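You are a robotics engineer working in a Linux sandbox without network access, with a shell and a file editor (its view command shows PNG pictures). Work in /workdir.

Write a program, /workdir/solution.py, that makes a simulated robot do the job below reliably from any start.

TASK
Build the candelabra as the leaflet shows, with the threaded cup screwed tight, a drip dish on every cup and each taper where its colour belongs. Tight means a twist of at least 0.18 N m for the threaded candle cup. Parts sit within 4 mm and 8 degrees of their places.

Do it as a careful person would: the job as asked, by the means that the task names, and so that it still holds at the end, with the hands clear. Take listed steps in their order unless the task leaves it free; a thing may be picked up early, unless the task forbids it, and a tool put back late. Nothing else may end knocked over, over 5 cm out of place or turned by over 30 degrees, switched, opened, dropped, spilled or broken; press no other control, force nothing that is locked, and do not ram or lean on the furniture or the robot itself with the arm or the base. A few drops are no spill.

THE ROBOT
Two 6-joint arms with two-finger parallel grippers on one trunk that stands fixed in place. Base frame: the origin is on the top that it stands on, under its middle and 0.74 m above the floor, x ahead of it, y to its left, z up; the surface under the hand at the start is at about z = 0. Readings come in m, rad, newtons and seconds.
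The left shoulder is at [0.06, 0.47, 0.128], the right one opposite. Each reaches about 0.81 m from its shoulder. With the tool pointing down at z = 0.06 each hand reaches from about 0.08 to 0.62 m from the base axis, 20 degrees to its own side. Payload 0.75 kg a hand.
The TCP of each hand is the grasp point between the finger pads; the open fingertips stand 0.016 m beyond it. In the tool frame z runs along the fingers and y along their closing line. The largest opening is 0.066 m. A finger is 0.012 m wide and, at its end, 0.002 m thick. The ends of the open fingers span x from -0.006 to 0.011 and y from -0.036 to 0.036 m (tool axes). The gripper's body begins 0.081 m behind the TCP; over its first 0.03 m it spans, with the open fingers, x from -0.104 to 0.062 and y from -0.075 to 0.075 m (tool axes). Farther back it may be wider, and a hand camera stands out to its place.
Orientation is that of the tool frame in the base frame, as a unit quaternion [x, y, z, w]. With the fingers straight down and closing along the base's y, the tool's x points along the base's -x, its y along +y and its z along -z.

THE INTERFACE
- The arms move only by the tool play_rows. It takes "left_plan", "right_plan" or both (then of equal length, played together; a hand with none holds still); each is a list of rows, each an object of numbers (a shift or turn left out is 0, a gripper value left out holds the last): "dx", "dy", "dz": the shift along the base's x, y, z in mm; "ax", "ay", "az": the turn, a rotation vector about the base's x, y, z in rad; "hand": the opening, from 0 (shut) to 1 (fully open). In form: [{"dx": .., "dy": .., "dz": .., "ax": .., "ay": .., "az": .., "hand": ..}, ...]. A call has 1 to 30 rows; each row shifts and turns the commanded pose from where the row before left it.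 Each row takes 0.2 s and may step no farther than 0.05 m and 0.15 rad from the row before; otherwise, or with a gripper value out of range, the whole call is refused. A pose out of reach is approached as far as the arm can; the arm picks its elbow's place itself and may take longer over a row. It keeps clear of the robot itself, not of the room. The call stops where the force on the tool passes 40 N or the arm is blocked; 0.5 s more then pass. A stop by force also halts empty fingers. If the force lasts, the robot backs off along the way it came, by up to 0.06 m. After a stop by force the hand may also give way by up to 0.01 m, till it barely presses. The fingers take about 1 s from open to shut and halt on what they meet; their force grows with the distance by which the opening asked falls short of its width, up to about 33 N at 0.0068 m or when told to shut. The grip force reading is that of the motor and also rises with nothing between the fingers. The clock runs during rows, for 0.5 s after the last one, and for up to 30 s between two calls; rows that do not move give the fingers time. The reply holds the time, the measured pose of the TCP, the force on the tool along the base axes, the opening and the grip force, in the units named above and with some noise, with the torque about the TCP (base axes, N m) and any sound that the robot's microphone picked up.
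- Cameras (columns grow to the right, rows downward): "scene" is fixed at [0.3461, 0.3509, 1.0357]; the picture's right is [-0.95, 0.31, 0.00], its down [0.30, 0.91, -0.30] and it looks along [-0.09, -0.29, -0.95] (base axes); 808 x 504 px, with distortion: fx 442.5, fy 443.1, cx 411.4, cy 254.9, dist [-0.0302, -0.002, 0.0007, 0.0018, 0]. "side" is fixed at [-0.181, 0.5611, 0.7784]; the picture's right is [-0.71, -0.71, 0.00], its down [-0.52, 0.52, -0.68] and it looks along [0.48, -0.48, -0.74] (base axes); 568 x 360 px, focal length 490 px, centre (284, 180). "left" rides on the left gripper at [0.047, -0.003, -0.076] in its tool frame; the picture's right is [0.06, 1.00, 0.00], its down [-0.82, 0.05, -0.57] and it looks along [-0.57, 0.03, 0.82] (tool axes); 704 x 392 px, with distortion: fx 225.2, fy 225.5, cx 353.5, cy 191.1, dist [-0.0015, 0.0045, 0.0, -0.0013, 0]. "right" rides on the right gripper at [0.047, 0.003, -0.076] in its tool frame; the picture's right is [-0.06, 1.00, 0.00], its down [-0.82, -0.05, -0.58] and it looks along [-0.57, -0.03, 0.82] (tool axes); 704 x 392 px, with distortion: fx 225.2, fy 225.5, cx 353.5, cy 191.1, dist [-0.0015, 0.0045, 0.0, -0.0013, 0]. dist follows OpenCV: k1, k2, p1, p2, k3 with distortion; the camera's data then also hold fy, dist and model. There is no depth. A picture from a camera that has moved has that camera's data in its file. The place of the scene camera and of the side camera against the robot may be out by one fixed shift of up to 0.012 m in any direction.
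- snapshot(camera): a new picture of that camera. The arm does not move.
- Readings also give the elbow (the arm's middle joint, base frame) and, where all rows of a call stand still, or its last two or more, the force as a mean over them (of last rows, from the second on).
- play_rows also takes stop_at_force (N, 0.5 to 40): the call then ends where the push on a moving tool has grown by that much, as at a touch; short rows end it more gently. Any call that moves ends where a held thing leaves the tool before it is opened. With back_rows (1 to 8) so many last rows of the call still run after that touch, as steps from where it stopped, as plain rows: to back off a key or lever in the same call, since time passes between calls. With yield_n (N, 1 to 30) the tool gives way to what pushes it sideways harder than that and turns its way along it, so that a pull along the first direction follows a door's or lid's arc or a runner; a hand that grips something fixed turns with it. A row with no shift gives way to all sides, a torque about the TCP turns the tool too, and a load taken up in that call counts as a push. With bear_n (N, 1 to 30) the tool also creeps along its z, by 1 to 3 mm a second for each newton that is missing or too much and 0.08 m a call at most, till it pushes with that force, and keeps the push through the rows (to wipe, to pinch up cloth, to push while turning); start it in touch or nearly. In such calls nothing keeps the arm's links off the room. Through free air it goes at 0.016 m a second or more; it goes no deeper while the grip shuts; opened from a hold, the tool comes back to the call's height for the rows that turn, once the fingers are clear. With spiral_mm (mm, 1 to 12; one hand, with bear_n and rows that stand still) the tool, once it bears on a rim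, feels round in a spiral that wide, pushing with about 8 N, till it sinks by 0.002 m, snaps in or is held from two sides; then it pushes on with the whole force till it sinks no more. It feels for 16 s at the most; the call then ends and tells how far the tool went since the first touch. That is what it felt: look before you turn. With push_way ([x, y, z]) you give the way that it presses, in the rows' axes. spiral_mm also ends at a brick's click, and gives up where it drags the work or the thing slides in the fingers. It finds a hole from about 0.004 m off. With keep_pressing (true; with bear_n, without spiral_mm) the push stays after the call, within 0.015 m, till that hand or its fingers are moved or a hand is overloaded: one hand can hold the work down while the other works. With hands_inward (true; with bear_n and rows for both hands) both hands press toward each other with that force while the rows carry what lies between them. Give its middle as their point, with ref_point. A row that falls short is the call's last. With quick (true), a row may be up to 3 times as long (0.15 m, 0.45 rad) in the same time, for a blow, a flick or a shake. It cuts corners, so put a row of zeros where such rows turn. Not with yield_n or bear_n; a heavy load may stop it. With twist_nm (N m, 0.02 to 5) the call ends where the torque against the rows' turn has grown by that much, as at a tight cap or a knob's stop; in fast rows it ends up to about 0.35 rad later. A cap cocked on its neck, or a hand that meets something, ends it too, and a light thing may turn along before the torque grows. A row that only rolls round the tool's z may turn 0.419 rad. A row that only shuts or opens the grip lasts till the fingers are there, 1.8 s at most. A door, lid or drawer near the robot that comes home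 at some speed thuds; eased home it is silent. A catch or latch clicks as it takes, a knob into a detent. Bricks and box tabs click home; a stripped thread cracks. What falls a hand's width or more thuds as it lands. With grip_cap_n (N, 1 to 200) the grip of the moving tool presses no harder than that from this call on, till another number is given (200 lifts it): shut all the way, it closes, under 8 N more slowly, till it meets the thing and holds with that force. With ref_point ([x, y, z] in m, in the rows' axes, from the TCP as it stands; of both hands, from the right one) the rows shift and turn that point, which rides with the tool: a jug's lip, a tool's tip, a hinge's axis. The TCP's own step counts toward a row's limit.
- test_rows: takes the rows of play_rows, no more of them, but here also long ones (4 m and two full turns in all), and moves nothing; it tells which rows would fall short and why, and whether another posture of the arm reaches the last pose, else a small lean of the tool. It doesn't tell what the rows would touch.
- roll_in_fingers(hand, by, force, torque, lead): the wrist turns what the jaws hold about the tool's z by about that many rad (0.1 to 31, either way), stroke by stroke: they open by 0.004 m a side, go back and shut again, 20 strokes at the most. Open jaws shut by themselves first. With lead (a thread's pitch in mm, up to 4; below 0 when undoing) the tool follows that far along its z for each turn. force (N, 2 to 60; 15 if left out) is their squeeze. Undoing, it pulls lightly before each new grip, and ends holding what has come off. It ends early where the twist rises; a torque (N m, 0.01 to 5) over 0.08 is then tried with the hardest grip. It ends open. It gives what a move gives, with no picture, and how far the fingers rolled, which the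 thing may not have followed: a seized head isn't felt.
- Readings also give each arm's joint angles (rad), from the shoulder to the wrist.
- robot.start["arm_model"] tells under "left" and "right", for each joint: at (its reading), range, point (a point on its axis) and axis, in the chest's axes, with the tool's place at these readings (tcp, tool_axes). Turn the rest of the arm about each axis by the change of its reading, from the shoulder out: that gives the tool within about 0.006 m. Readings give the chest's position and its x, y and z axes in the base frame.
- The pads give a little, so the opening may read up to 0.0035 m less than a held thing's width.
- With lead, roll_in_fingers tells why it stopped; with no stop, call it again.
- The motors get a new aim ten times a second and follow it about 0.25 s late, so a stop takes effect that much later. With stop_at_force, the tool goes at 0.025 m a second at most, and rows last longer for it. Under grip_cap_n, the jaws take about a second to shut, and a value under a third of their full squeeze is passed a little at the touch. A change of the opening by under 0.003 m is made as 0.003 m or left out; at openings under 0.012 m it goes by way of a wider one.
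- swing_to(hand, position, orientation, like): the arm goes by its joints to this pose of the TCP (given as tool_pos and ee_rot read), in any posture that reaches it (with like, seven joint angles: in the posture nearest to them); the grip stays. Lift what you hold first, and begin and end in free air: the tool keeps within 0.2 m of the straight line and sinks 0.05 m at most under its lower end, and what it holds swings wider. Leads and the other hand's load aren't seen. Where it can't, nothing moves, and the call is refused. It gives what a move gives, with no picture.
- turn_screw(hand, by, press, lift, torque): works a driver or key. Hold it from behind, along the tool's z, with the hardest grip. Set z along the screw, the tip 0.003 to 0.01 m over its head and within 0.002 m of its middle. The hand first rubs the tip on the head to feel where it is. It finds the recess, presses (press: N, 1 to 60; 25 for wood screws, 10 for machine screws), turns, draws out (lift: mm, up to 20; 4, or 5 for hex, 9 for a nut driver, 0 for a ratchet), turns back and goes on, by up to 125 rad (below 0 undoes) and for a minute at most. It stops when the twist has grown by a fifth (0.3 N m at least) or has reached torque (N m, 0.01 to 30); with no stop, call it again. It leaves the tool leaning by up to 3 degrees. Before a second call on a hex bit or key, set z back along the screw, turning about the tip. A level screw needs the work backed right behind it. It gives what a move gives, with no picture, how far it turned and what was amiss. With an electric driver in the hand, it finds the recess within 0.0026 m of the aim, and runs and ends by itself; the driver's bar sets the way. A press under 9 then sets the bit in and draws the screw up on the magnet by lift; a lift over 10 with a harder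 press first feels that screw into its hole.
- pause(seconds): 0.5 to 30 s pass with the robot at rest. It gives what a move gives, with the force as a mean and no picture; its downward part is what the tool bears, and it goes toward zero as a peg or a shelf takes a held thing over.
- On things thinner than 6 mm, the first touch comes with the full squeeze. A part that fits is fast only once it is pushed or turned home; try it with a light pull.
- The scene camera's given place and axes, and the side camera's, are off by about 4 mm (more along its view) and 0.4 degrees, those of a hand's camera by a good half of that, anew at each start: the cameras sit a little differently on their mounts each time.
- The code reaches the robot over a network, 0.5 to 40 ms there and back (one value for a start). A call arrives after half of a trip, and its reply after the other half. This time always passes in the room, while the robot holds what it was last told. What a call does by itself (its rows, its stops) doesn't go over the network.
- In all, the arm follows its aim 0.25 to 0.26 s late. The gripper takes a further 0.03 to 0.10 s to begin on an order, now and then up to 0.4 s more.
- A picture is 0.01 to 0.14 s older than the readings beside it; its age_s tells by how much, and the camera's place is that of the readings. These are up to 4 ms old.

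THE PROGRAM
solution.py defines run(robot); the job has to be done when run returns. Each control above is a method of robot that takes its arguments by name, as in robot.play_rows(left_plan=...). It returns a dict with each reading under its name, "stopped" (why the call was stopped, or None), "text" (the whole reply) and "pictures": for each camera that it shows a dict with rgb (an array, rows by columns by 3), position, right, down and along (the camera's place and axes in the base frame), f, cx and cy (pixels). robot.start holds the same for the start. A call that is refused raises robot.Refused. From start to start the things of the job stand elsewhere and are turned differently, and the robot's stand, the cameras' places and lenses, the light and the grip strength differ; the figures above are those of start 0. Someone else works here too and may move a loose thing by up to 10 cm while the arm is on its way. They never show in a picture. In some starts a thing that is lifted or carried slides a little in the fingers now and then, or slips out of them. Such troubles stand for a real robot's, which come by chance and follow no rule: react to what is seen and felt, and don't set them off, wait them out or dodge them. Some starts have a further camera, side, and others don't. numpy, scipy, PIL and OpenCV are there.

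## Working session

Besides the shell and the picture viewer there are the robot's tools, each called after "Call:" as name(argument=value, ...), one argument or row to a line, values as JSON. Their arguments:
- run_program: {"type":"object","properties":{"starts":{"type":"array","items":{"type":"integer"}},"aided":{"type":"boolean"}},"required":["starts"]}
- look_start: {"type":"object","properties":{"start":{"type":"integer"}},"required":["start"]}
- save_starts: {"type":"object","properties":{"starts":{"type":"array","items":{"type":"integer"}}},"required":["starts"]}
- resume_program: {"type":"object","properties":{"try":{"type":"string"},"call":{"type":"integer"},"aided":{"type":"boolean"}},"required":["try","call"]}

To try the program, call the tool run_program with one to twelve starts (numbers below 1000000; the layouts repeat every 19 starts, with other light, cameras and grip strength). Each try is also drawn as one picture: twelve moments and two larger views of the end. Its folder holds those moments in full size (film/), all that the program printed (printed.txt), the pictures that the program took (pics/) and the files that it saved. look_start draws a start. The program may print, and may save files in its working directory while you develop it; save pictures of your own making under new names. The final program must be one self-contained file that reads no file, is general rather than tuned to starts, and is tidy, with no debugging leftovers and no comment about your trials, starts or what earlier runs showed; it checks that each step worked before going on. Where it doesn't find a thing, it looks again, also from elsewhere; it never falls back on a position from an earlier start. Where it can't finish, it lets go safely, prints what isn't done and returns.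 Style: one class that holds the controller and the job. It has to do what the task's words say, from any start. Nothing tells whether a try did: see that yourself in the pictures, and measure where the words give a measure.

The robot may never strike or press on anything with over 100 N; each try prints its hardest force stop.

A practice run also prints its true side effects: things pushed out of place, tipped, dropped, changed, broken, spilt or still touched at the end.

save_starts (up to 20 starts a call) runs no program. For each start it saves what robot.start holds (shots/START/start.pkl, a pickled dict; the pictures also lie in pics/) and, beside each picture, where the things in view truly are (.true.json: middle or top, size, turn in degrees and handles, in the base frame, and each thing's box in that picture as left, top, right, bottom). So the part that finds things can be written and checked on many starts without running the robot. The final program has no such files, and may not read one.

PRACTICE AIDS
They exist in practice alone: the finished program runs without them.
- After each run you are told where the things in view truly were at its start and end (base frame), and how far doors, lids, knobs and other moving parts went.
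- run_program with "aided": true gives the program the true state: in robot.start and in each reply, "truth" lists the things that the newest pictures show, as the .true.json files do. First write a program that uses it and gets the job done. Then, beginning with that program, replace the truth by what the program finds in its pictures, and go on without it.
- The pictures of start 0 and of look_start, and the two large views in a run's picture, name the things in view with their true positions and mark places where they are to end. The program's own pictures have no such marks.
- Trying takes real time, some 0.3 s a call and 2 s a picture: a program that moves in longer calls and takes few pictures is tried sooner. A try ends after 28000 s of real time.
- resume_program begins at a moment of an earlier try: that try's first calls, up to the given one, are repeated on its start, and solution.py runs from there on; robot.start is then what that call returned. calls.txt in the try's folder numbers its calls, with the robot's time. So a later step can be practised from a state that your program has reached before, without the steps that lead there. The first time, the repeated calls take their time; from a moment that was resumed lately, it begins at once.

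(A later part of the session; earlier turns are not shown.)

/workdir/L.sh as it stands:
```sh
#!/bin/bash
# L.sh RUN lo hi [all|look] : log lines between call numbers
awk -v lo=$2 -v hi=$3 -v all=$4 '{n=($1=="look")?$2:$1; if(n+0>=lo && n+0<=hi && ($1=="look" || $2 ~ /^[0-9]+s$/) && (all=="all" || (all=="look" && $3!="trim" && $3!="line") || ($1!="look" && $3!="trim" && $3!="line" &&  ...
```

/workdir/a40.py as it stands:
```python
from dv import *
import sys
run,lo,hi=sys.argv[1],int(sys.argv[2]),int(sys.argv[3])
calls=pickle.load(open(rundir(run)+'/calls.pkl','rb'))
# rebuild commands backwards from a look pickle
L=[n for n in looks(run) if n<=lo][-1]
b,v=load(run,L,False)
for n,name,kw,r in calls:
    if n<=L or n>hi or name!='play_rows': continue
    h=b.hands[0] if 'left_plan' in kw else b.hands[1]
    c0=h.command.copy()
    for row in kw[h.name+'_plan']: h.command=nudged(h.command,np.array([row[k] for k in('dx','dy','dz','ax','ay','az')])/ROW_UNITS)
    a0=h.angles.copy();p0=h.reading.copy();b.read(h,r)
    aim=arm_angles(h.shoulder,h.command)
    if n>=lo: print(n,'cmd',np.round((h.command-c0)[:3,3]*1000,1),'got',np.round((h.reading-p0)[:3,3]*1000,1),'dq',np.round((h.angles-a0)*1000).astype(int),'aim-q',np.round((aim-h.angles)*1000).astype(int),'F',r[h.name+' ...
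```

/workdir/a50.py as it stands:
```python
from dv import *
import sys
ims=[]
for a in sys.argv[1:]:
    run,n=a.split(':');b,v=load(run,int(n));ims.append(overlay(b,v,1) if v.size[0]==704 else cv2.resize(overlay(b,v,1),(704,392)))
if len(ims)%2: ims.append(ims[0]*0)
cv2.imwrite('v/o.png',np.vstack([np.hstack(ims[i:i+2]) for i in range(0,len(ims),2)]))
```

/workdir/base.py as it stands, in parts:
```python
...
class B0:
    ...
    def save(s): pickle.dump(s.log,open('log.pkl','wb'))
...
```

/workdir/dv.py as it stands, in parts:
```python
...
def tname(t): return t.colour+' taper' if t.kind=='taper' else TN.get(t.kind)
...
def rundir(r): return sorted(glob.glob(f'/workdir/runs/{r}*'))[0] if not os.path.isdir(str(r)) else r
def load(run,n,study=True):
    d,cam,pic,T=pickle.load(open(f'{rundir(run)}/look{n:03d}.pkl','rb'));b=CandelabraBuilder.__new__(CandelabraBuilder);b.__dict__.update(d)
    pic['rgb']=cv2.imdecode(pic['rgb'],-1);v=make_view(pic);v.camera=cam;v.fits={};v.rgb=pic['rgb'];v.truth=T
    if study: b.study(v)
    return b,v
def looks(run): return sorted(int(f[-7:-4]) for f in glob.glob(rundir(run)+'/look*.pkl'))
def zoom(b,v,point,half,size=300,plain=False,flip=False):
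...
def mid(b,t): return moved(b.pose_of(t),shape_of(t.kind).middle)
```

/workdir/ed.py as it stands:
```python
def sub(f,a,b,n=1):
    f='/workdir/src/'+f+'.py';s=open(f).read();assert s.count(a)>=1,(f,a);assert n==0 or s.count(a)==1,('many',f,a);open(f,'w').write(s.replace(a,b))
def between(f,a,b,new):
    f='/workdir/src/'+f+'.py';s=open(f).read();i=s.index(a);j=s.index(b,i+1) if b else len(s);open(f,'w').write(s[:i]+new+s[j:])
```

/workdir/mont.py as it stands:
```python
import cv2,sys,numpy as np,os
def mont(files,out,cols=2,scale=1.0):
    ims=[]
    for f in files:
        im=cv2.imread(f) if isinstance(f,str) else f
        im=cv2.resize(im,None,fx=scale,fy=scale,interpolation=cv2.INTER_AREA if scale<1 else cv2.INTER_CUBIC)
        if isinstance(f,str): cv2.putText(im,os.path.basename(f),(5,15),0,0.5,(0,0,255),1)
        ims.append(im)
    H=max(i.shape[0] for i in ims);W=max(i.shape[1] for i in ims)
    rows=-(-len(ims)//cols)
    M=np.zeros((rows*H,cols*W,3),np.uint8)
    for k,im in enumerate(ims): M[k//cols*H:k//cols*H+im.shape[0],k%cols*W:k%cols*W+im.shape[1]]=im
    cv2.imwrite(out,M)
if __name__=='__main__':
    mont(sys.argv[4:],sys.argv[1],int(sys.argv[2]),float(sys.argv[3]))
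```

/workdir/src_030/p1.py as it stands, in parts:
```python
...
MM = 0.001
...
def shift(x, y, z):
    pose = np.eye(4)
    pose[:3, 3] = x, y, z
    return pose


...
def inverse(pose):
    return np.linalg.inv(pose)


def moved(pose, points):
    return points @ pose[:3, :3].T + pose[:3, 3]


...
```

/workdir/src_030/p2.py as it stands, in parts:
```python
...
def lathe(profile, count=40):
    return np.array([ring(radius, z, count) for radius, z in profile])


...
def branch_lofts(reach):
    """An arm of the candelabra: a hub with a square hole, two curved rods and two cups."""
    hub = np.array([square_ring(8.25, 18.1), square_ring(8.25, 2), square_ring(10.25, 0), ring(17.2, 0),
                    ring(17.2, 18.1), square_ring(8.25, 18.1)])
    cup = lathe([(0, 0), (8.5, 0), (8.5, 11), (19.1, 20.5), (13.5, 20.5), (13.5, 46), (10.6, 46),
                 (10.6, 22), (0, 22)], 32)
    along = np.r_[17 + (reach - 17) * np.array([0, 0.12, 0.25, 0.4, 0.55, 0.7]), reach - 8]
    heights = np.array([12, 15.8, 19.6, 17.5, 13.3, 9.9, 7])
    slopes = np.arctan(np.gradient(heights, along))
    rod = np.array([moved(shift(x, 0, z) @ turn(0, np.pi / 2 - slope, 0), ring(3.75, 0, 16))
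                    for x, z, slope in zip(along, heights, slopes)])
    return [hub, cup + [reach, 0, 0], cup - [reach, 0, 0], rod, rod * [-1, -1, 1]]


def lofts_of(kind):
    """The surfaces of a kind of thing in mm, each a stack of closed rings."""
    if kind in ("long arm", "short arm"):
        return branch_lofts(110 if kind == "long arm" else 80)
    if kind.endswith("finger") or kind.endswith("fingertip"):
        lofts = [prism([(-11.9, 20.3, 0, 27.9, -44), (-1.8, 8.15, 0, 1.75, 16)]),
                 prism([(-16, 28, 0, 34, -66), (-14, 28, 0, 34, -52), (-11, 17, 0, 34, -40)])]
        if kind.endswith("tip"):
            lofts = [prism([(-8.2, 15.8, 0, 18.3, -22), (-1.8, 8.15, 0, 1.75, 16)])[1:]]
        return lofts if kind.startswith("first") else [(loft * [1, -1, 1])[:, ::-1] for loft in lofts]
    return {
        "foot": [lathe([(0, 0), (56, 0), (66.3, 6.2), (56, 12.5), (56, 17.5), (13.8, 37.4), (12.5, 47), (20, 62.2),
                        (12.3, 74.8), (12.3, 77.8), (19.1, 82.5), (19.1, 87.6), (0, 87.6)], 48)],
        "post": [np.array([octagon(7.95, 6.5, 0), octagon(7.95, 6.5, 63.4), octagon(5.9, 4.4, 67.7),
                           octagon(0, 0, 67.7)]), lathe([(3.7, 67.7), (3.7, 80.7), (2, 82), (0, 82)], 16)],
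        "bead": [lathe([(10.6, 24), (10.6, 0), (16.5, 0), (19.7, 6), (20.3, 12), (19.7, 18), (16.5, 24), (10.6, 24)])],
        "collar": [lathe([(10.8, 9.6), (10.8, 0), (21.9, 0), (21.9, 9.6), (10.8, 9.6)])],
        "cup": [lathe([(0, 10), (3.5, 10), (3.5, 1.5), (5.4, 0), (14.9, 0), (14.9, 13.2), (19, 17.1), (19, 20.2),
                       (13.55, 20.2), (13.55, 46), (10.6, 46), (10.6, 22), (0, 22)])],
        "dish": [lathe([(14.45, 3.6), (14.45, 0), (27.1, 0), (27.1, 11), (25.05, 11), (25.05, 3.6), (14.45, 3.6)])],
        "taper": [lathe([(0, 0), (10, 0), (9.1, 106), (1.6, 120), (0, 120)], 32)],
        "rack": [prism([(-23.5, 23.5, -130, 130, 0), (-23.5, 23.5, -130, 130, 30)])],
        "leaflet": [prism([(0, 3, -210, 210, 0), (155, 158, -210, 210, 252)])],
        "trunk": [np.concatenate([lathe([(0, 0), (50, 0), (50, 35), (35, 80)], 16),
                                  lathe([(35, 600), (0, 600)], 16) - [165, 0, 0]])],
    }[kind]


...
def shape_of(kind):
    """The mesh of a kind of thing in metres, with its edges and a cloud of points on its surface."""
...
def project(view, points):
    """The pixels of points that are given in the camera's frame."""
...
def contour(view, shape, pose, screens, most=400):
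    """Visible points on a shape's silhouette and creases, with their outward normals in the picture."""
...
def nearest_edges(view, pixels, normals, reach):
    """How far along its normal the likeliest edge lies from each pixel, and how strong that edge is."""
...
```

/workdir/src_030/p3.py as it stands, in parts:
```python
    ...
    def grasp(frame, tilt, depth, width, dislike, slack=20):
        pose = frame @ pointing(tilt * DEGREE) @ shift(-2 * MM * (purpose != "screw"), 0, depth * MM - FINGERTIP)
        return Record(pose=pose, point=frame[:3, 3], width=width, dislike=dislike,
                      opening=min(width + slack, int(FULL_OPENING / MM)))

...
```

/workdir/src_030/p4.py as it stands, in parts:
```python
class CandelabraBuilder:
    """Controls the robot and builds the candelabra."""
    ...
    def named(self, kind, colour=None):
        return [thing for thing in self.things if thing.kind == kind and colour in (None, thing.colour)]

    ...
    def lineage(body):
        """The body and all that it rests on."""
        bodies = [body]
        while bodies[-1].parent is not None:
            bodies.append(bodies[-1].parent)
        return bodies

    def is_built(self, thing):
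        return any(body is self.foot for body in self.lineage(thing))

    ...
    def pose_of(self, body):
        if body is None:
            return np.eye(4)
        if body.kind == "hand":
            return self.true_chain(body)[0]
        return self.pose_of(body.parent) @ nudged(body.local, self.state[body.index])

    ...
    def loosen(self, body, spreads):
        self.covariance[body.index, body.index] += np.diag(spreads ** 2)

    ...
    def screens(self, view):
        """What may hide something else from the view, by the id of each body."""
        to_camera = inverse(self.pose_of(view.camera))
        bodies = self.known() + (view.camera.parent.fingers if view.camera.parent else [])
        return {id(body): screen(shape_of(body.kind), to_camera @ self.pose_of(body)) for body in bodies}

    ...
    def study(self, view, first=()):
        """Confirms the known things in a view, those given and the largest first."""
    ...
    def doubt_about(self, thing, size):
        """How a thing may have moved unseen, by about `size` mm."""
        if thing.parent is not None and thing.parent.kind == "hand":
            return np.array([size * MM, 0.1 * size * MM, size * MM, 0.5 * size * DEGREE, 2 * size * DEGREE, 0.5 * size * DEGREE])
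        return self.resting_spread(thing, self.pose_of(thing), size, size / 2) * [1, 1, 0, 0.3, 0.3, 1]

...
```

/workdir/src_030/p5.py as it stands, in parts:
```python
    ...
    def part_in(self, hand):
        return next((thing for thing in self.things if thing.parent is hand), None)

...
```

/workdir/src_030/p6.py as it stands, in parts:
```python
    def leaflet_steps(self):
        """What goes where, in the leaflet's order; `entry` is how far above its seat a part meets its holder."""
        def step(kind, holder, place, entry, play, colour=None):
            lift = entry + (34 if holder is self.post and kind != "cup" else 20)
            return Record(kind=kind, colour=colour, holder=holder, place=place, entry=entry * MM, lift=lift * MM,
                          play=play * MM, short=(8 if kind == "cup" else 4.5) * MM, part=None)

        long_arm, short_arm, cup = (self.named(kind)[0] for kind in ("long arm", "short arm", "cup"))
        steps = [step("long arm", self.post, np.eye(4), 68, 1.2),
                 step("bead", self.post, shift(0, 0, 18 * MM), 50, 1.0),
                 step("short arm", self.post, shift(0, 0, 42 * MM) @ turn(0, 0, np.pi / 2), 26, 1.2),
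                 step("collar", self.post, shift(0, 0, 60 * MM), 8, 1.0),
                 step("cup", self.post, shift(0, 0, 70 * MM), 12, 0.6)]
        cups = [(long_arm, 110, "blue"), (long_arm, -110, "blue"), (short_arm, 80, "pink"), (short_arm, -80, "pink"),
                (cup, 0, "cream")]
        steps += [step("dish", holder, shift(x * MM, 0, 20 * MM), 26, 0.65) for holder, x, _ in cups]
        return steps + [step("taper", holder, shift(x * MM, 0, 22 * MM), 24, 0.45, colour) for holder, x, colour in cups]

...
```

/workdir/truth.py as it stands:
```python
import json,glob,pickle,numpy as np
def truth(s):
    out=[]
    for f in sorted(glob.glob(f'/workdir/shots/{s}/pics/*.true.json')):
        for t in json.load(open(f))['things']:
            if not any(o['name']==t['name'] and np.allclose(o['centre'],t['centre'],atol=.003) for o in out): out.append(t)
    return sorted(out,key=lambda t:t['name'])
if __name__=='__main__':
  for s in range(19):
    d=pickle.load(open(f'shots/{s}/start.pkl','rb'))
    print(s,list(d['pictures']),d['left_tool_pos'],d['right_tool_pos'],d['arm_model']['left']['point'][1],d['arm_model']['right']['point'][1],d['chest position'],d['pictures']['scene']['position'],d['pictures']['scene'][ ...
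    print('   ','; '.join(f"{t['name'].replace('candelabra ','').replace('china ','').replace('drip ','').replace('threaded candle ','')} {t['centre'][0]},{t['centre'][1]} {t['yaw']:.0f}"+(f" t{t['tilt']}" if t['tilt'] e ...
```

```bash
cd /workdir && cat > a53.py <<'E'
from dv import *
import sys
rows=[]
for run in sys.argv[1:]:
    for n in looks(run):
        if n<400: continue
        d,cam,pic,T=pickle.load(open(f'{rundir(run)}/look{n:03d}.pkl','rb'));b=CandelabraBuilder.__new__(CandelabraBuilder);b.__dict__.update(d)
        h=cam.parent
        if h is None or b.foot.local is None: continue
        ts=[t for t in b.named('taper') if t.local is not None and b.lineage(t)[-1].kind!='hand' and np.linalg.norm(mid(b,t)-b.pose_of(cam)[:3,3])<0.16]
        if not ts: continue
        b,v=load(run,n);E=b.pose_of(v.camera);S=b.screens(v)
        for t in b.named('taper'):
            if t.local is None or b.lineage(t)[-1].kind=='hand' or not v.fits.get(id(t)) or not v.fits[id(t)].good: continue
            m=mid(b,t)
            if np.linalg.norm(m-E[:3,3])>0.16: continue
            tt=[x for x in T if x['name']==tname(t)]
            if not tt: continue
            x=min(tt,key=lambda x:np.linalg.norm(m-x['centre']))
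            if x['tilt']>0 or np.linalg.norm(m-x['centre'])>.012: continue
            if b.is_built(t):
                st=[s for s in b.steps if s.part is t][0];P=b.pose_of(st.holder)@st.place@shift(0,0,2*MM)
            else: P=shift(*moved(b.pose_of(t),np.array([0,0,.08]))[:2],x['foot_top_z'][0]+(b.pose_of(b.foot)[2,3]))
            P=inverse(E)@P
            l=contour(v,shape_of('taper'),P,[f for k,f in S.items() if k!=id(t)])
            if len(l.points)<10: continue
            X=moved(P,l.points);g,s=nearest_edges(v,project(v,X),l.normals,6)
            for p,xx,gg,ss,nn,rim in zip(l.points,X,g,s,l.normals,l.rim):
                if rim and ss>6: rows.append((b.is_built(t),p[2]*1000,np.hypot(*p[:2])*1000,gg*xx[2]/v.focal[0]*1000,gg,xx[2]*1000,['blue','pink','cream'].index(t.colour),n,nn[0]))
R=np.array(rows,float);np.save('tap.npy',R)
for built in (0,1):
  print('built',built)
  for lo in list(range(0,100,10))+list(range(100,122,2)):
    hi=lo+(10 if lo<100 else 2);m=(R[:,0]==built)&(R[:,1]>=lo)&(R[:,1]<hi)&(abs(R[:,8])>.5)
    if m.sum()>6:
        L,Rr=m&(R[:,8]<0),m&(R[:,8]>0)
        print(lo,m.sum(),'r %.2f'%R[m,2].mean(),'res %.2f'%((np.median(R[L,3])+np.median(R[Rr,3]))/2),'px %.2f'%np.median(R[m,4]),'dist %.0f'%np.median(R[m,5]),[round(np.median(R[m&(R[:,6]==c),3]),2) for c in range(3)])
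E
python a53.py 030_start2 030_start3 030_start12 2>&1 | grep -v Warn | grep -v 'out=out\|ret = ret'
```

```text
  return _methods._mean(a, axis=axis, dtype=dtype,
built 0
0 15 r 9.96 res 0.02 px 0.09 dist 141 [np.float64(0.06), np.float64(nan), np.float64(nan)]
10 22 r 9.86 res 0.20 px 0.19 dist 134 [np.float64(0.2), np.float64(nan), np.float64(0.08)]
20 263 r 9.78 res -0.11 px -0.15 dist 117 [np.float64(0.01), np.float64(-0.16), np.float64(-0.12)]
30 360 r 9.70 res 0.04 px 0.09 dist 111 [np.float64(0.03), np.float64(0.06), np.float64(-0.0)]
40 453 r 9.62 res 0.18 px 0.40 dist 108 [np.float64(0.24), np.float64(0.2), np.float64(0.09)]
50 505 r 9.53 res 0.26 px 0.54 dist 105 [np.float64(0.27), np.float64(0.29), np.float64(0.23)]
60 592 r 9.45 res 0.39 px 0.88 dist 103 [np.float64(0.43), np.float64(0.42), np.float64(0.32)]
70 749 r 9.36 res 0.34 px 0.77 dist 97 [np.float64(0.32), np.float64(0.36), np.float64(0.32)]
80 831 r 9.28 res 0.03 px 0.07 dist 93 [np.float64(0.03), np.float64(0.04), np.float64(-0.02)]
90 844 r 9.19 res -0.24 px -0.61 dist 92 [np.float64(-0.24), np.float64(-0.23), np.float64(-0.31)]
100 170 r 9.14 res -0.43 px -1.06 dist 92 [np.float64(-0.45), np.float64(-0.43), np.float64(-0.49)]
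102 178 r 9.13 res -0.49 px -1.22 dist 89 [np.float64(-0.51), np.float64(-0.43), np.float64(-0.66)]
104 277 r 9.09 res -0.42 px -1.12 dist 89 [np.float64(-0.45), np.float64(-0.41), np.float64(-0.62)]
106 385 r 8.74 res -0.01 px -0.04 dist 93 [np.float64(-0.1), np.float64(0.02), np.float64(-0.09)]
108 229 r 7.49 res 0.40 px 1.06 dist 91 [np.float64(0.27), np.float64(0.49), np.float64(0.37)]
110 239 r 6.43 res 0.40 px 1.02 dist 91 [np.float64(0.31), np.float64(0.41), np.float64(0.43)]
112 231 r 5.37 res 0.37 px 0.94 dist 91 [np.float64(0.35), np.float64(0.37), np.float64(0.34)]
114 235 r 4.30 res 0.33 px 0.93 dist 90 [np.float64(0.22), np.float64(0.34), np.float64(0.43)]
116 241 r 3.21 res 0.26 px 0.73 dist 90 [np.float64(0.03), np.float64(0.31), np.float64(0.4)]
118 235 r 2.10 res 0.28 px 0.75 dist 88 [np.float64(0.0), np.float64(0.3), np.float64(0.29)]
120 33 r 1.59 res 0.07 px 0.56 dist 91 [np.float64(-0.35), np.float64(0.24), np.float64(-1.02)]
built 1
10 50 r 9.85 res 0.67 px 0.93 dist 130 [np.float64(0.12), np.float64(1.05), np.float64(0.51)]
20 1068 r 9.79 res 0.34 px 0.58 dist 110 [np.float64(0.37), np.float64(1.21), np.float64(0.29)]
30 985 r 9.70 res 0.21 px 0.53 dist 104 [np.float64(0.48), np.float64(1.36), np.float64(0.24)]
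40 655 r 9.62 res 0.24 px 0.78 dist 98 [np.float64(0.52), np.float64(0.92), np.float64(0.34)]
50 464 r 9.54 res 0.33 px 1.06 dist 93 [np.float64(0.56), np.float64(0.78), np.float64(0.45)]
60 152 r 9.46 res 0.35 px 1.48 dist 104 [np.float64(0.76), np.float64(0.15), np.float64(0.61)]
70 89 r 9.36 res 0.31 px 1.05 dist 104 [np.float64(0.55), np.float64(0.17), np.float64(0.48)]
80 84 r 9.28 res 0.29 px 0.83 dist 109 [np.float64(0.27), np.float64(0.08), np.float64(0.49)]
90 80 r 9.19 res -0.27 px -0.30 dist 98 [np.float64(-0.18), np.float64(-0.09), np.float64(-0.14)]
100 19 r 9.14 res -0.48 px -0.81 dist 106 [np.float64(-0.27), np.float64(-0.24), np.float64(-0.32)]
102 18 r 9.12 res -0.60 px -0.92 dist 100 [np.float64(-0.38), np.float64(-0.29), np.float64(-0.35)]
104 35 r 9.09 res -0.27 px 0.07 dist 107 [np.float64(0.18), np.float64(0.45), np.float64(-0.73)]
106 53 r 8.83 res 0.08 px 0.43 dist 96 [np.float64(-0.02), np.float64(0.5), np.float64(0.19)]
108 24 r 7.50 res 0.57 px 1.18 dist 95 [np.float64(0.7), np.float64(1.07), np.float64(0.36)]
110 26 r 6.45 res 0.61 px 1.43 dist 100 [np.float64(0.68), np.float64(0.69), np.float64(0.41)]
112 26 r 5.34 res 0.62 px 1.34 dist 94 [np.float64(0.83), np.float64(1.11), np.float64(0.36)]
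114 24 r 4.28 res 0.61 px 1.38 dist 97 [np.float64(0.54), np.float64(0.64), np.float64(0.49)]
116 27 r 3.20 res 0.19 px 0.97 dist 92 [np.float64(0.54), np.float64(1.05), np.float64(0.4)]
118 26 r 2.08 res 0.22 px 0.36 dist 91 [np.float64(0.27), np.float64(0.9), np.float64(0.11)]
```

```bash
cd /workdir && python - <<'E'
from ed import *
sub('p2','lathe([(0, 0), (10, 0), (9.1, 106), (1.6, 120), (0, 120)], 32)','lathe([(0, 0), (9.9, 0), (9.9, 72), (8.5, 108), (1.8, 120), (0, 120)], 32)')
sub('p2','(10.6, 22), (0, 22)]','(10.6, 24), (0, 24)]',0)
sub('p6','shift(x * MM, 0, 22 * MM), 24, 0.45, colour)','shift(x * MM, 0, 24 * MM), 22, 0.45, colour)')
E
cat > a52.py <<'E'
from dv import *
import sys
for run in sys.argv[1:]:
    last=None;k=0
    for n in looks(run):
        if n<400: continue
        d,cam,pic,T=pickle.load(open(f'{rundir(run)}/look{n:03d}.pkl','rb'));b=CandelabraBuilder.__new__(CandelabraBuilder);b.__dict__.update(d)
        h=cam.parent
        if h is None or b.foot.local is None: continue
        t=b.part_in(h)
        if not t or t.kind!='taper' or not h.grasp.step: continue
        key=(id(0),t.index.start,h.name)
        k=k+1 if key==last else 0;last=key
        if k not in (1,2,6): continue
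        b,v=load(run,n,False);h=v.camera.parent;t=b.part_in(h);st=h.grasp.step
        for i in range(3):
            b.loosen(t,b.doubt_about(t,2));b.study(v,[b.foot,t])
        tt=[x for x in T if x['name']==tname(t)];hh=[x for x in T if x['name']==tname(st.holder)]
        if not tt or not hh: continue
        m=mid(b,t);x=min(tt,key=lambda x:np.linalg.norm(m-x['centre']))
        err=(m-mid(b,st.holder))-(np.array(x['centre'])-hh[0]['centre'])
        E=b.pose_of(v.camera);s=m-E[:3,3];dist=np.linalg.norm(s);s/=dist;side=np.cross(s,[0,0,1]);side/=np.linalg.norm(side);up=np.cross(side,s)
        f=v.fits.get(id(t))
        print(run[4:],n,t.colour,h.name,st.holder.kind[:4],'tilt',round(np.degrees(np.arccos(-b.pose_of(h)[2,2]))),'err xyz',np.round(err*1000,1),'sight/side/up',np.round(np.array([s,side,up])@err*1000,1),'ttilt',x['tilt'],round(np.degrees(np.arccos(b.pose_of(t)[2,2])),1),'agr %.2f'%f.agreement)
E
python a52.py 030_start2 030_start3 030_start12
```

```text
start2 534 pink left shor tilt 37 err xyz [-0.7  1.9  0.4] sight/side/up [-1.7 -0.1 -1.1] ttilt 3 2.9 agr 0.95
start2 539 pink left shor tilt 38 err xyz [-1.   1.6  0.8] sight/side/up [-1.9  0.3 -0.7] ttilt 2 2.8 agr 0.94
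start2 571 blue left long tilt 22 err xyz [0.9 1.1 2.8] sight/side/up [-3.1 -0.   0.6] ttilt 4 1.5 agr 0.98
start2 577 blue left long tilt 22 err xyz [0.7 0.9 2. ] sight/side/up [-2.3  0.   0.3] ttilt 4 2.2 agr 0.97
start2 606 blue right long tilt 38 err xyz [-1.   1.2 -0.7] sight/side/up [ 0.8 -1.4 -0.1] ttilt 1 4.8 agr 0.94
start2 612 blue right long tilt 38 err xyz [-1.   1.1 -1.2] sight/side/up [ 1.2 -1.5 -0.6] ttilt 1 4.8 agr 0.97
start2 634 blue right long tilt 39 err xyz [-0.3  0.9 -0.3] sight/side/up [ 0.7 -0.8  0.2] ttilt 2 3.7 agr 0.91
start2 652 cream right cup tilt 37 err xyz [-0.5  0.  -0.5] sight/side/up [ 0.3 -0.5 -0.4] ttilt 3 0.9 agr 0.88
start2 658 cream right cup tilt 36 err xyz [ 0.2  0.2 -0.5] sight/side/up [ 0.5  0.2 -0.3] ttilt 4 1.2 agr 0.90
start2 688 pink right shor tilt 22 err xyz [ 0.5 -0.8  0.2] sight/side/up [-0.6  0.7 -0.4] ttilt 5 3.1 agr 0.92
start2 694 pink right shor tilt 21 err xyz [-0.2 -1.  -0.2] sight/side/up [-0.6  0.1 -0.9] ttilt 5 3.4 agr 0.94
start2 718 pink right shor tilt 20 err xyz [-0.3 -1.5  1. ] sight/side/up [-1.8  0.1 -0.6] ttilt 6 3.5 agr 0.89
start3 485 blue right long tilt 42 err xyz [-0.5 -7.  -1.1] sight/side/up [-4.5  2.  -5.1] ttilt 11 1.1 agr 0.58
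start3 515 blue right long tilt 37 err xyz [1.3 2.  2.1] sight/side/up [-0.5  2.1  2.4] ttilt 2 2.1 agr 0.72
start3 539 pink left shor tilt 43 err xyz [ 1.4 -2.1  0.9] sight/side/up [ 1.9 -0.5  1.8] ttilt 3 2.3 agr 0.99
start3 543 pink left shor tilt 43 err xyz [ 1.  -1.7  1.2] sight/side/up [ 1.4 -0.3  1.9] ttilt 4 2.7 agr 1.00
start3 560 pink left shor tilt 44 err xyz [ 1.1 -1.2  1.6] sight/side/up [ 0.8 -0.5  2.1] ttilt 4 3.4 agr 1.00
start3 807 pink right shor tilt 43 err xyz [ 2.7  2.7 -0.2] sight/side/up [3.3 1.3 1.3] ttilt 4 3.0 agr 0.94
start3 810 pink right shor tilt 43 err xyz [2.4 3.3 0.5] sight/side/up [3.5 0.8 2.1] ttilt 4 3.0 agr 0.93
start3 834 pink right shor tilt 42 err xyz [0.5 3.  2.7] sight/side/up [ 1.6 -0.7  3.7] ttilt 1 2.8 agr 0.91
start3 871 cream right cup tilt 21 err xyz [0.3 0.5 0.3] sight/side/up [0.2 0.1 0.6] ttilt 5 2.2 agr 0.90
start3 876 cream right cup tilt 20 err xyz [ 0.4  0.1 -0.6] sight/side/up [ 0.6  0.3 -0.3] ttilt 5 6.6 agr 0.89
start12 449 pink right shor tilt 50 err xyz [ 0.3 -0.1 -0.4] sight/side/up [-0.1  0.2 -0.5] ttilt 2 1.1 agr 0.94
start12 486 blue right long tilt 48 err xyz [ 0.4  0.7 -0.4] sight/side/up [ 0.6  0.6 -0.2] ttilt 3 2.2 agr 0.94
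start12 506 cream right cup tilt 37 err xyz [ 0.5 -0.1  0.1] sight/side/up [0.1 0.5 0.2] ttilt 2 4.9 agr 0.93
start12 510 cream right cup tilt 38 err xyz [-0.4 -0.1  0.2] sight/side/up [-0.3 -0.3  0. ] ttilt 2 5.1 agr 0.92
start12 537 blue left long tilt 23 err xyz [0.4 0.9 1.5] sight/side/up [-1.5 -0.9  0.4] ttilt 3 2.1 agr 0.97
start12 542 blue left long tilt 23 err xyz [-0.2  1.2  1.3] sight/side/up [-1.7 -0.6 -0.1] ttilt 3 1.9 agr 0.99
start12 564 blue left long tilt 26 err xyz [0.1 1.3 1. ] sight/side/up [-1.4 -0.8 -0.1] ttilt 1 1.2 agr 0.98
start12 839 blue right long tilt 23 err xyz [-0.  -1.9  2.3] sight/side/up [-3.  -0.  -0.2] ttilt 4 1.5 agr 0.84
start12 844 blue right long tilt 23 err xyz [ 0.6 -2.3  2.1] sight/side/up [-3.   0.6 -0.6] ttilt 4 2.2 agr 0.88
start12 860 blue right long tilt 23 err xyz [-0.1 -2.1  1.9] sight/side/up [-2.7 -0.  -0.6] ttilt 3 3.7 agr 0.84
```

```bash
cd /workdir && ./L.sh 030_start6 186 232 look; python a50.py 030_start6:208 030_start6:210 030_start6:212 030_start6:219 030_start6:223 030_start6:225
```

```text
186 284s down [0.5 0.9 -1.5 | 0.0 0.0 0.0]
187 285s down [0.5 0.9 -1.4 | 0.0 0.0 0.0]
187 285s lowered 0 [0.5 0.9 -1.4 | 1.3 0.4 -0.6]
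 look 188 left: foo+87 lon+71 sho+81 bea+93 col+77 tap+98 rac+74 dis+91 dis!50 dis!42 pos+73
188 285s looked 0 [0.6 1.2 -1.4 | 1.5 0.4 -0.6]
 look 191 left: foo+86 lon+80 sho+76 bea+92 col+77 tap+70 tap+94 rac+77 dis+94 dis+100 dis+77 dis+67 dis+89 pos+77
191 288s left [0.32, -0.459, 0.466]
191 288s CHK
191 288s leg cup left 3 2.04 45.41
 look 194 left: lea+93 cup+73
 look 196 left: cup+64
198 304s grip cup 26.20
 look 200 left: cup+72
 look 202 left: foo+73 cup+87 dis+96
204 315s down [-0.5 0.1 -5.0 | 0.0 0.0 0.0]
205 316s down [-0.4 -0.2 1.0 | 0.0 0.0 0.0]
208 319s CHK
 look 208 left: foo!3 cup+94 dis+92
208 319s leg cup right 2 1.92 26.93
 look 212 right: cup!42 MISSING cup
212 336s TROUBLE the cup isn't where it was
212 336s CHK
 look 213 right: MISSING cup
 look 216 scene: lea+100 foo+83 lon+84 sho+76 col+84 tap+83 tap+67 tap!44 tap+65 tap+76 rac+61 dis+88 dis+77 dis+83 dis+88 dis+95
216 347s leg cup left 3 3.59 45.10
 look 219 left: foo+65 cup!47 dis!68 dis+83 dis+93 MISSING cup
219 356s TROUBLE the cup isn't where it was
219 356s CHK
 look 220 left: foo!32 dis!66 dis!64 dis!83
220 356s leg cup right 2 3.41 27.02
 look 225 right: cup!44 MISSING cup
225 376s TROUBLE the cup isn't where it was
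225 376s CHK
 look 226 right: MISSING cup
 look 229 scene: lea+100 foo+82 lon+87 sho+76 col+86 tap+78 tap+67 tap!50 tap+65 tap+75 rac+62 dis+85 dis+77 dis+83 dis+88 dis+97 MISSING cup
 look 230 side: lea!53 foo!31 lon!47 sho+87 tap+100 tap+100 tap+100 tap+100 tap+100 rac+76 dis+84 dis+82 dis+88 dis!88
230 388s TROUBLE no cup can be brought to its place
230 388s CHK
230 388s arrange [0.0, 0.0, 0.0] 0 inf 0.87
230 388s CHK
230 388s TROUBLE no cup can be brought to its place
230 388s CHK
230 388s arrange [0.0, 0.0, 0.0] 0 inf 0.87
230 388s CHK
230 388s TROUBLE no cup can be brought to its place
230 388s CHK
230 388s arrange [0.0, 0.0, 0.0] 0 inf 0.87
230 388s CHK
230 388s TROUBLE no cup can be brought to its place
230 388s Traceback (most recent call last):
230 388s real 635 cpu 83Traceback (most recent call last):
  File "/workdir/a50.py", line 5, in <module>
    run,n=a.split(':');b,v=load(run,int(n));ims.append(overlay(b,v,1) if v.size[0]==704 else cv2.resize(overlay(b,v,1),(704,392)))
                           ~~~~^^^^^^^^^^^^
  File "/workdir/dv.py", line 21, in load
    d,cam,pic,T=pickle.load(open(f'{rundir(run)}/look{n:03d}.pkl','rb'));b=CandelabraBuilder.__new__(CandelabraBuilder);b.__dict__.update(d)
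                            ~~~~^^^^^^^^^^^^^^^^^^^^^^^^^^^^^^^^^^^^^^^
FileNotFoundError: [Errno 2] No such file or directory: '/workdir/runs/030_start6/look210.pkl'
```

View /workdir/v/o.png

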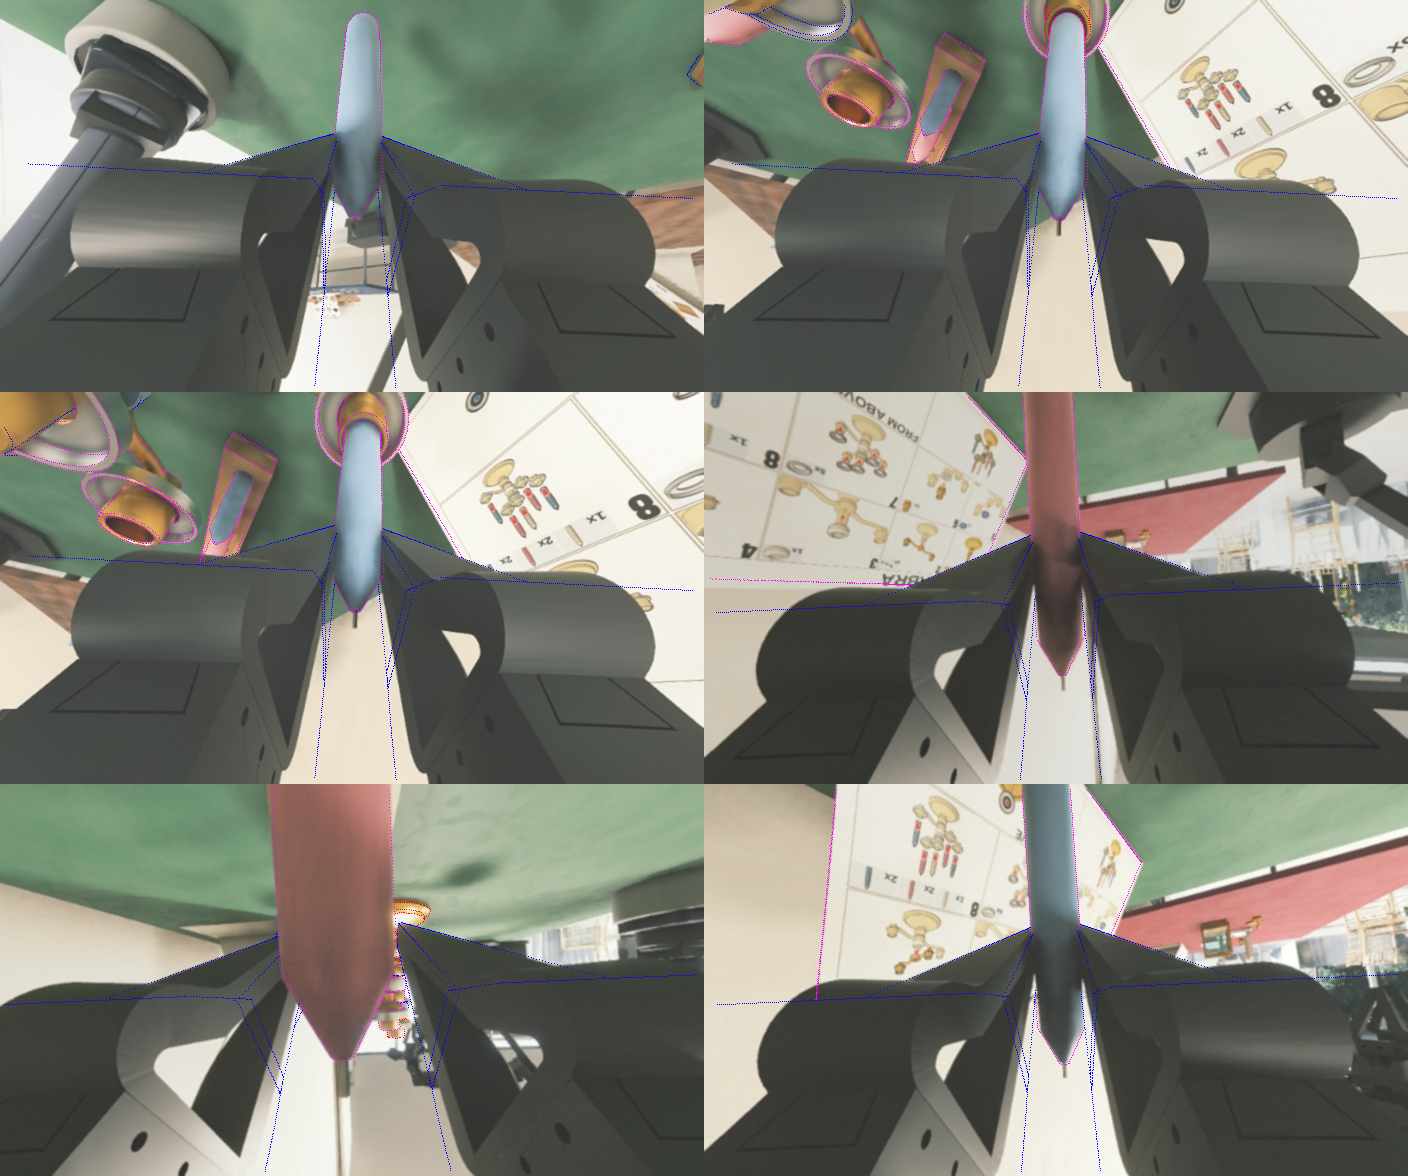

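```bash
cd /workdir && python a50.py 030_start6:208 030_start6:212 030_start6:219 030_start6:225 && python - <<'E'
from dv import *
for n in (208,212,216,219,225,230):
    b,v=load('030_start6',n,False);c=b.named('cup')[0]
    print(n,[ (t['centre'],t['tilt']) for t in v.truth if 'threaded' in t['name']], None if c.local is None else (mid(b,c)*1000,b.pose_of(c)[:3,2]))
E
```

```text
208 [([0.179, 0.142, 0.023], 0)] (array([179.48, 140.2 ,  23.  ]), array([-0., -0.,  1.]))
212 [([0.179, 0.142, 0.023], 0)] (array([179.37, 140.02,  22.99]), array([0., 0., 1.]))
216 [([0.179, 0.142, 0.023], 0)] None
219 [([0.179, 0.142, 0.023], 0)] (array([180.89, 138.85,  23.  ]), array([-0.,  0., -1.]))
225 [([0.179, 0.142, 0.023], 0)] (array([179.38, 139.96,  23.16]), array([0., 0., 1.]))
230 [([0.179, 0.142, 0.023], 0)] None
```

View /workdir/v/o.png

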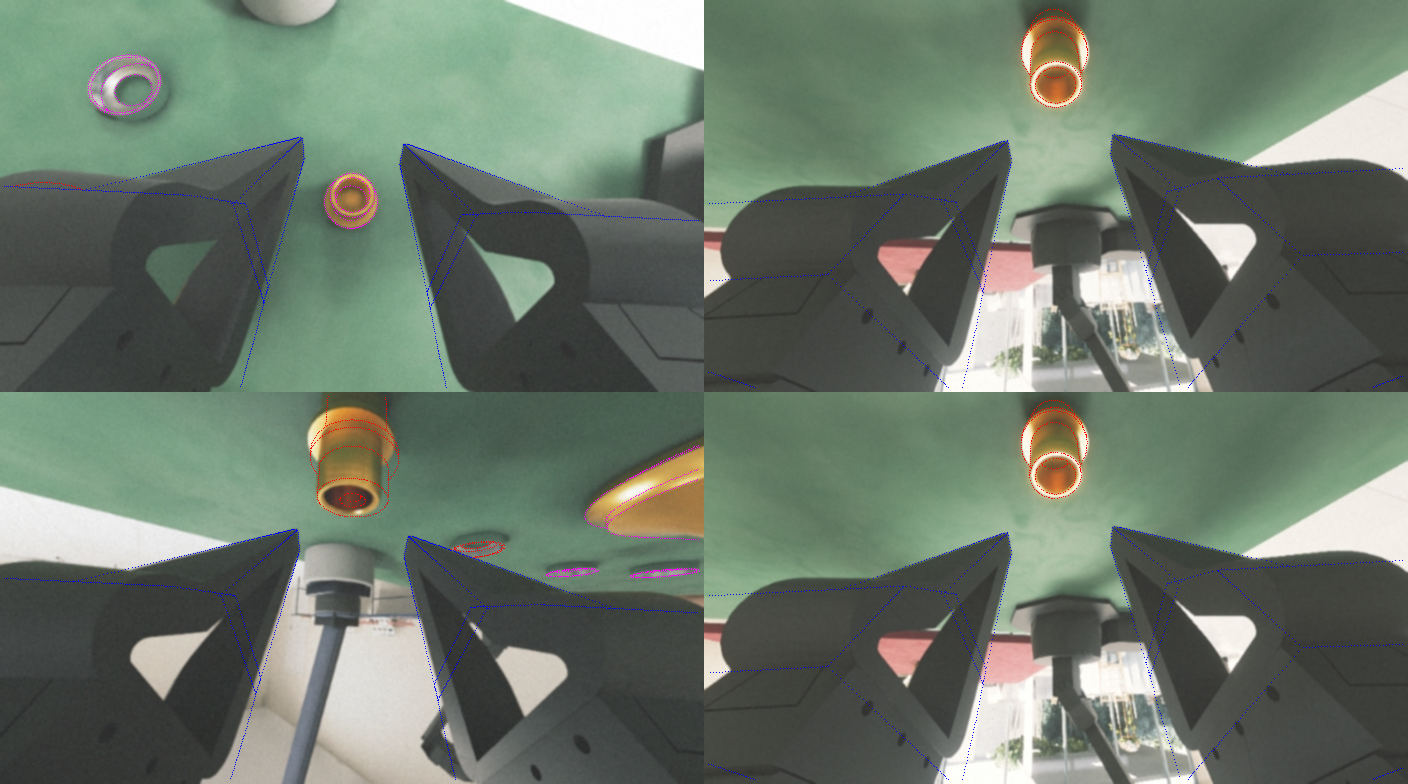

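```bash
cd /workdir && cat > a54.py <<'E'
from dv import *
import sys
ims=[]
for a in sys.argv[1:]:
    run,n,kind,half=a.split(':');b,v=load(run,int(n));ts=b.named(kind);E=b.pose_of(v.camera.parent or v.camera)[:3,3];t=min([t for t in ts if t.local is not None],key=lambda t:np.linalg.norm(mid(b,t)-E))
    f=v.fits.get(id(t));half=float(half)*MM
    im0=zoom(b,v,mid(b,t),half,460,plain=True);im=im0.copy()
    if f:
        print(a,'agr %.2f sup %.2f col %.2f tab %.2f score %.2f'%(f.agreement,f.support,f.colour,f.table,f.score),f.good,f.size)
        X=moved(inverse(b.pose_of(v.camera)),mid(b,t));c=project(v,X);s=460/2/(half*v.focal[0]/X[2])
        l=contour(v,shape_of(t.kind),f.pose,[x for k,x in b.screens(v).items() if k!=id(t)]);px=project(v,moved(f.pose,l.points));g,st=nearest_edges(v,px,l.normals,2)
        for p,nn,gg,ss,rim in zip(px,l.normals,g,st,l.rim):
            q=(p-c)*s+230;e=(p+gg*nn-c)*s+230
            cv2.circle(im,tuple(map(int,q)),2,((255,0,255) if rim else (255,0,0)) if ss>4 else (0,0,0),-1)
            if ss>4: cv2.line(im,tuple(map(int,q)),tuple(map(int,e)),(0,255,255),1)
    ims+=[im0,im]
while len(ims)%2: ims.append(ims[0]*0)
cv2.imwrite('v/z.png',np.vstack([np.hstack(ims[i:i+2]) for i in range(0,len(ims),2)]))
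E
python a54.py 030_start6:212:cup:35
```

```text
030_start6:212:cup:35 agr 0.42 sup 0.23 col 0.31 tab 0.00 score 0.49 False 209
```

View /workdir/v/z.png

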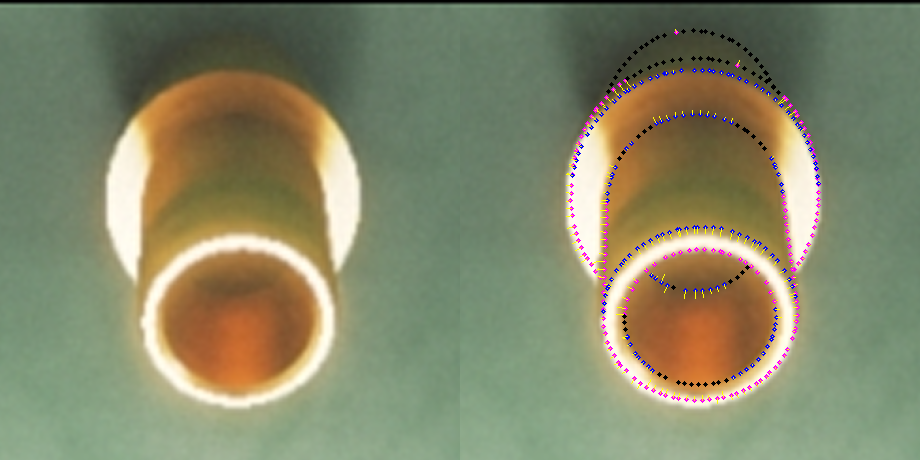

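```bash
cd /workdir && ./L.sh 030_start2 173 183 look;  python a40.py 030_start2 177 181; ./L.sh 030_start2 222 339 look | grep -v ' down '; python - <<'E'
from dv import *
calls=pickle.load(open(rundir('030_start2')+'/calls.pkl','rb'))
for n,name,kw,r in calls:
    if n in(180,297): print(n,name,r['stopped'],r['text'][:300])
E
```

```text
 look 173 left: foo+90 lon+83 sho+76 bea+97 col+94 tap+89 tap+88 tap+90 tap+94 tap+98 rac+81 dis+82 dis+80 dis+77 dis+77 pos+61
173 303s left [0.456, -0.561, 0.328]
173 303s CHK
173 303s leg cup left 2 2.75 43.90
 look 175 left: foo+100 lon+59 cup+82 dis!34 dis+69 dis+66 dis+74
 look 177 left: lon!49 cup+95 dis+78 dis+86 dis+73
180 315s accept stopped in row 2 (left hand): the force on the tool passed its limit at 48 N (the readings are from after the stop); the commanded pose is now the measure
180 315s TROUBLE the left arm was stopped on its way
180 315s CHK
181 317s leg cup left 2 4.19 43.39
178 cmd [ -2.8  -2.4 -20.2] got [ -0.3  -2.2 -15.6] dq [ -3  57   6 -52 -27  81] aim-q [ -8  18  -2  -3 -11  10] F [3.0, 10.0, 17.6]
179 cmd [-0.8  0.6 -4.5] got [ 0.   0.1 -0.3] dq [ 1  1  1 -2 -1 -1] aim-q [-13  28  -1  -2 -23  17] F [5.9, 16.5, 32.4]
180 cmd [-1.   1.2 -4.6] got [0.2 0.4 0.1] dq [ 1 -2  1  2 -1 -7] aim-q [-20  39  -1   3 -34  31] F [0.2, 2.1, 4.8]
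181 cmd [ 3.8 -5.2 69.2] got [ 2.1 -3.9 60.8] dq [  -3 -174  -62  131  119 -224] aim-q [-16   7   5   9 -28  27] F [-0.6, -1.4, -5.3]
 look 225 left: foo+93 lon+85 sho+65 cup+65 bea+85 col+93 tap+95 tap+100 tap+100 rac+83 dis+78 dis+77
229 383s lowered 0 [-0.3 1.1 -3.4 | 2.9 1.5 0.6]
 look 230 left: foo+93 lon+79 sho+66 cup+59 bea+81 col+94 tap+90 tap+98 tap+100 rac+74 dis+80 dis+75
230 383s looked 0 [-0.1 1.1 -3.2 | 1.4 0.9 0.5]
232 390s stroke 0 0 2.57 5.50 26.30
 look 236 left: lea!25 foo+94 lon+89 sho+73 cup+80 bea+90 col+96 dis!47
236 401s centre [2.611, -3.789, 3.154]
237 403s centre [0.771, -1.227, -9.007]
238 404s centre [-1.197, -1.365, -3.866]
242 416s stroke 1 0 7.96 4.86 27.40
 look 246 left: lea!28 foo+94 lon+84 sho+74 cup+83 bea+82 col+74 dis!40
246 427s centre [2.09, -1.096, 1.185]
247 428s centre [-0.218, -0.242, -6.531]
248 430s centre [-0.185, -0.416, -0.641]
251 440s stroke 2 0 13.35 4.47 27.40
 look 255 left: lea!24 foo+95 lon+88 sho+79 cup+80 bea+83 col+78 dis+87
255 451s centre [0.561, 0.318, 10.852]
256 453s centre [-2.216, 1.247, -4.524]
257 454s centre [-0.904, 0.133, 2.755]
260 458s TROUBLE the fingers missed the cup
260 458s CHK
 look 263 left: lea!29 foo+94 lon+69 sho+59 cup+61 bea+100 col+69 tap+57 rac+76 dis+76 dis+79 dis+72
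 look 266 left: lea!28 foo+94 lon+72 sho+76 cup+65 bea+89 col+77 tap!44 rac!24 dis+57 dis+57 dis!47
270 472s grip cup 27.20
271 478s stroke 0 0 3.67 2.77 27.40
 look 275 left: lea!27 foo+93 lon+87 sho+81 cup+61 bea+90 col+77 dis+66
275 489s centre [1.174, 4.179, 0.612]
276 491s centre [0.482, 2.53, 2.559]
277 492s centre [0.324, 1.356, 2.962]
281 504s stroke 1 0 9.05 3.36 27.20
 look 285 left: lea!25 foo+94 lon+89 sho+73 cup+56 bea+91 col+79 dis+72
285 515s centre [-1.26, -0.485, 5.608]
286 517s centre [-2.682, 0.049, -1.553]
287 518s centre [-0.474, 0.731, 0.764]
290 529s stroke 2 0 14.44 2.97 26.50
 look 294 left: lea!23 foo+94 lon+92 sho+78 cup+55 bea+88 col+62 dis+57
294 540s centre [0.273, 0.771, 1.121]
294 540s centre [0.273, 0.771, 1.121]
294 540s centre [0.273, 0.771, 1.121]
297 552s accept stopped in row 12 (left hand): the held thing left the tool; the commanded pose is now the measured one
297 552s stroke 3 1 19.81 2.00 0.00
 look 302 left: lea!22 foo!40 lon!30 sho!30 cup!30 bea!37 col!39 dis!53 MISSING foot
302 564s TROUBLE the foot isn't where it was
302 564s CHK
 look 304 left: lea!32 dis+69 MISSING foot
 look 307 scene: lea+62 tap+91 tap+92 tap+79 tap+83 tap+100 rac+59 dis+81 dis+77 dis+77 dis+81 dis+79 MISSING foot
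 look 308 side: lea!38 tap+93 tap+92 tap+92 tap+72 tap+95 rac+59 dis!16 dis+80 dis+82 dis!48 dis+80 MISSING foot
 look 310 left: tap+88 tap+92 tap+83 tap+100 rac+75 dis!37 dis+72 dis+75 dis+63
 look 312 left: foo+73 lon+75 sho+67 cup+65 bea+86 col+58 tap+87 tap+95 tap+95 rac+70 dis+76 dis+74 dis+84 dis+85
316 602s CHK
 look 316 right: lea!37 foo+77 lon+84 sho+60 cup+92 bea+82 col+68
316 602s arrange [0.0, 0.0, 0.0] 0 inf 0.85
316 602s CHK
 look 321 left: foo+93 lon+76 sho+71 cup+67 bea+100 col!54 tap+57 tap+94 tap+96 tap+96 tap+99 rac+81 dis+84 dis+78
 look 324 left: foo+94 lon+67 sho+81 cup+74 bea+90 col+84 tap+56 tap+94 tap+94 tap+99 tap+99 rac+87 dis+84 dis+80
329 633s grip cup 26.30
330 634s accept stopped in row 3 (left hand): the torque grew by the amount asked; the commanded pose is now the measured one
330 634s stroke 0 1 0.13 -0.58 26.30
 look 334 left: foo+96 lon+56 sho+73 cup+81 bea+100 col+84 tap!9 tap+91 tap+92 tap+78 tap+97 rac+74 dis+84 dis+80
334 637s centre [0.236, 0.103, 0.968]
334 637s centre [0.236, 0.103, 0.968]
334 637s centre [0.236, 0.103, 0.968]
336 643s accept stopped in row 14 (left hand): the torque grew by the amount asked; the commanded pose is now the measured one
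336 643s stroke 1 2 0.37 -0.82 26.30
 look 339 left: foo+92 lon+74 sho+75 cup+67 bea+100 col+67 tap+92 tap+96 tap+90 tap+98 tap+100 rac+87 dis+56 dis+84 dis+79
339 646s left [0.562, -0.445, 1.102]
339 646s CHK
339 646s leg dish left 1 1.22 15.05
180 play_rows stopped in row 2 (left hand): the force on the tool passed its limit at 48 N (the readings are from after the stop); the commanded pose is now the measured one time_s: 315.1
left_tool_pos: [0.1791, 0.1786, 0.0226]
left_ee_rot: [-0.098, 0.926, -0.265, -0.249]
left_wrist_force: [0.2, 2.1, 4.8]
left_ft_torque: [0.16, -0.16, 0.01]
left_finger_gap: 0.047
left_gripper_force: 0.1
left_joint angles: [0.74, 0.145, 0.0, 2.393, 1.073, 0.878, 0.115]
left_elbow: [0.135
297 play_rows stopped in row 12 (left hand): the held thing left the tool; the commanded pose is now the measured one time_s: 552.2
left_tool_pos: [0.2795, 0.048, 0.2029]
left_ee_rot: [0.947, -0.32, 0.013, -0.022]
left_wrist_force: [-0.6, 3.0, -5.0]
left_ft_torque: [0.03, 0.06, -0.04]
left_finger_gap: 0.0
left_gripper_force: 18.5
left_joint angles: [1.112, 0.431, 0.0, 1.051, -0.049, 1.672, -2.688]
left_elbow: [0.13
```

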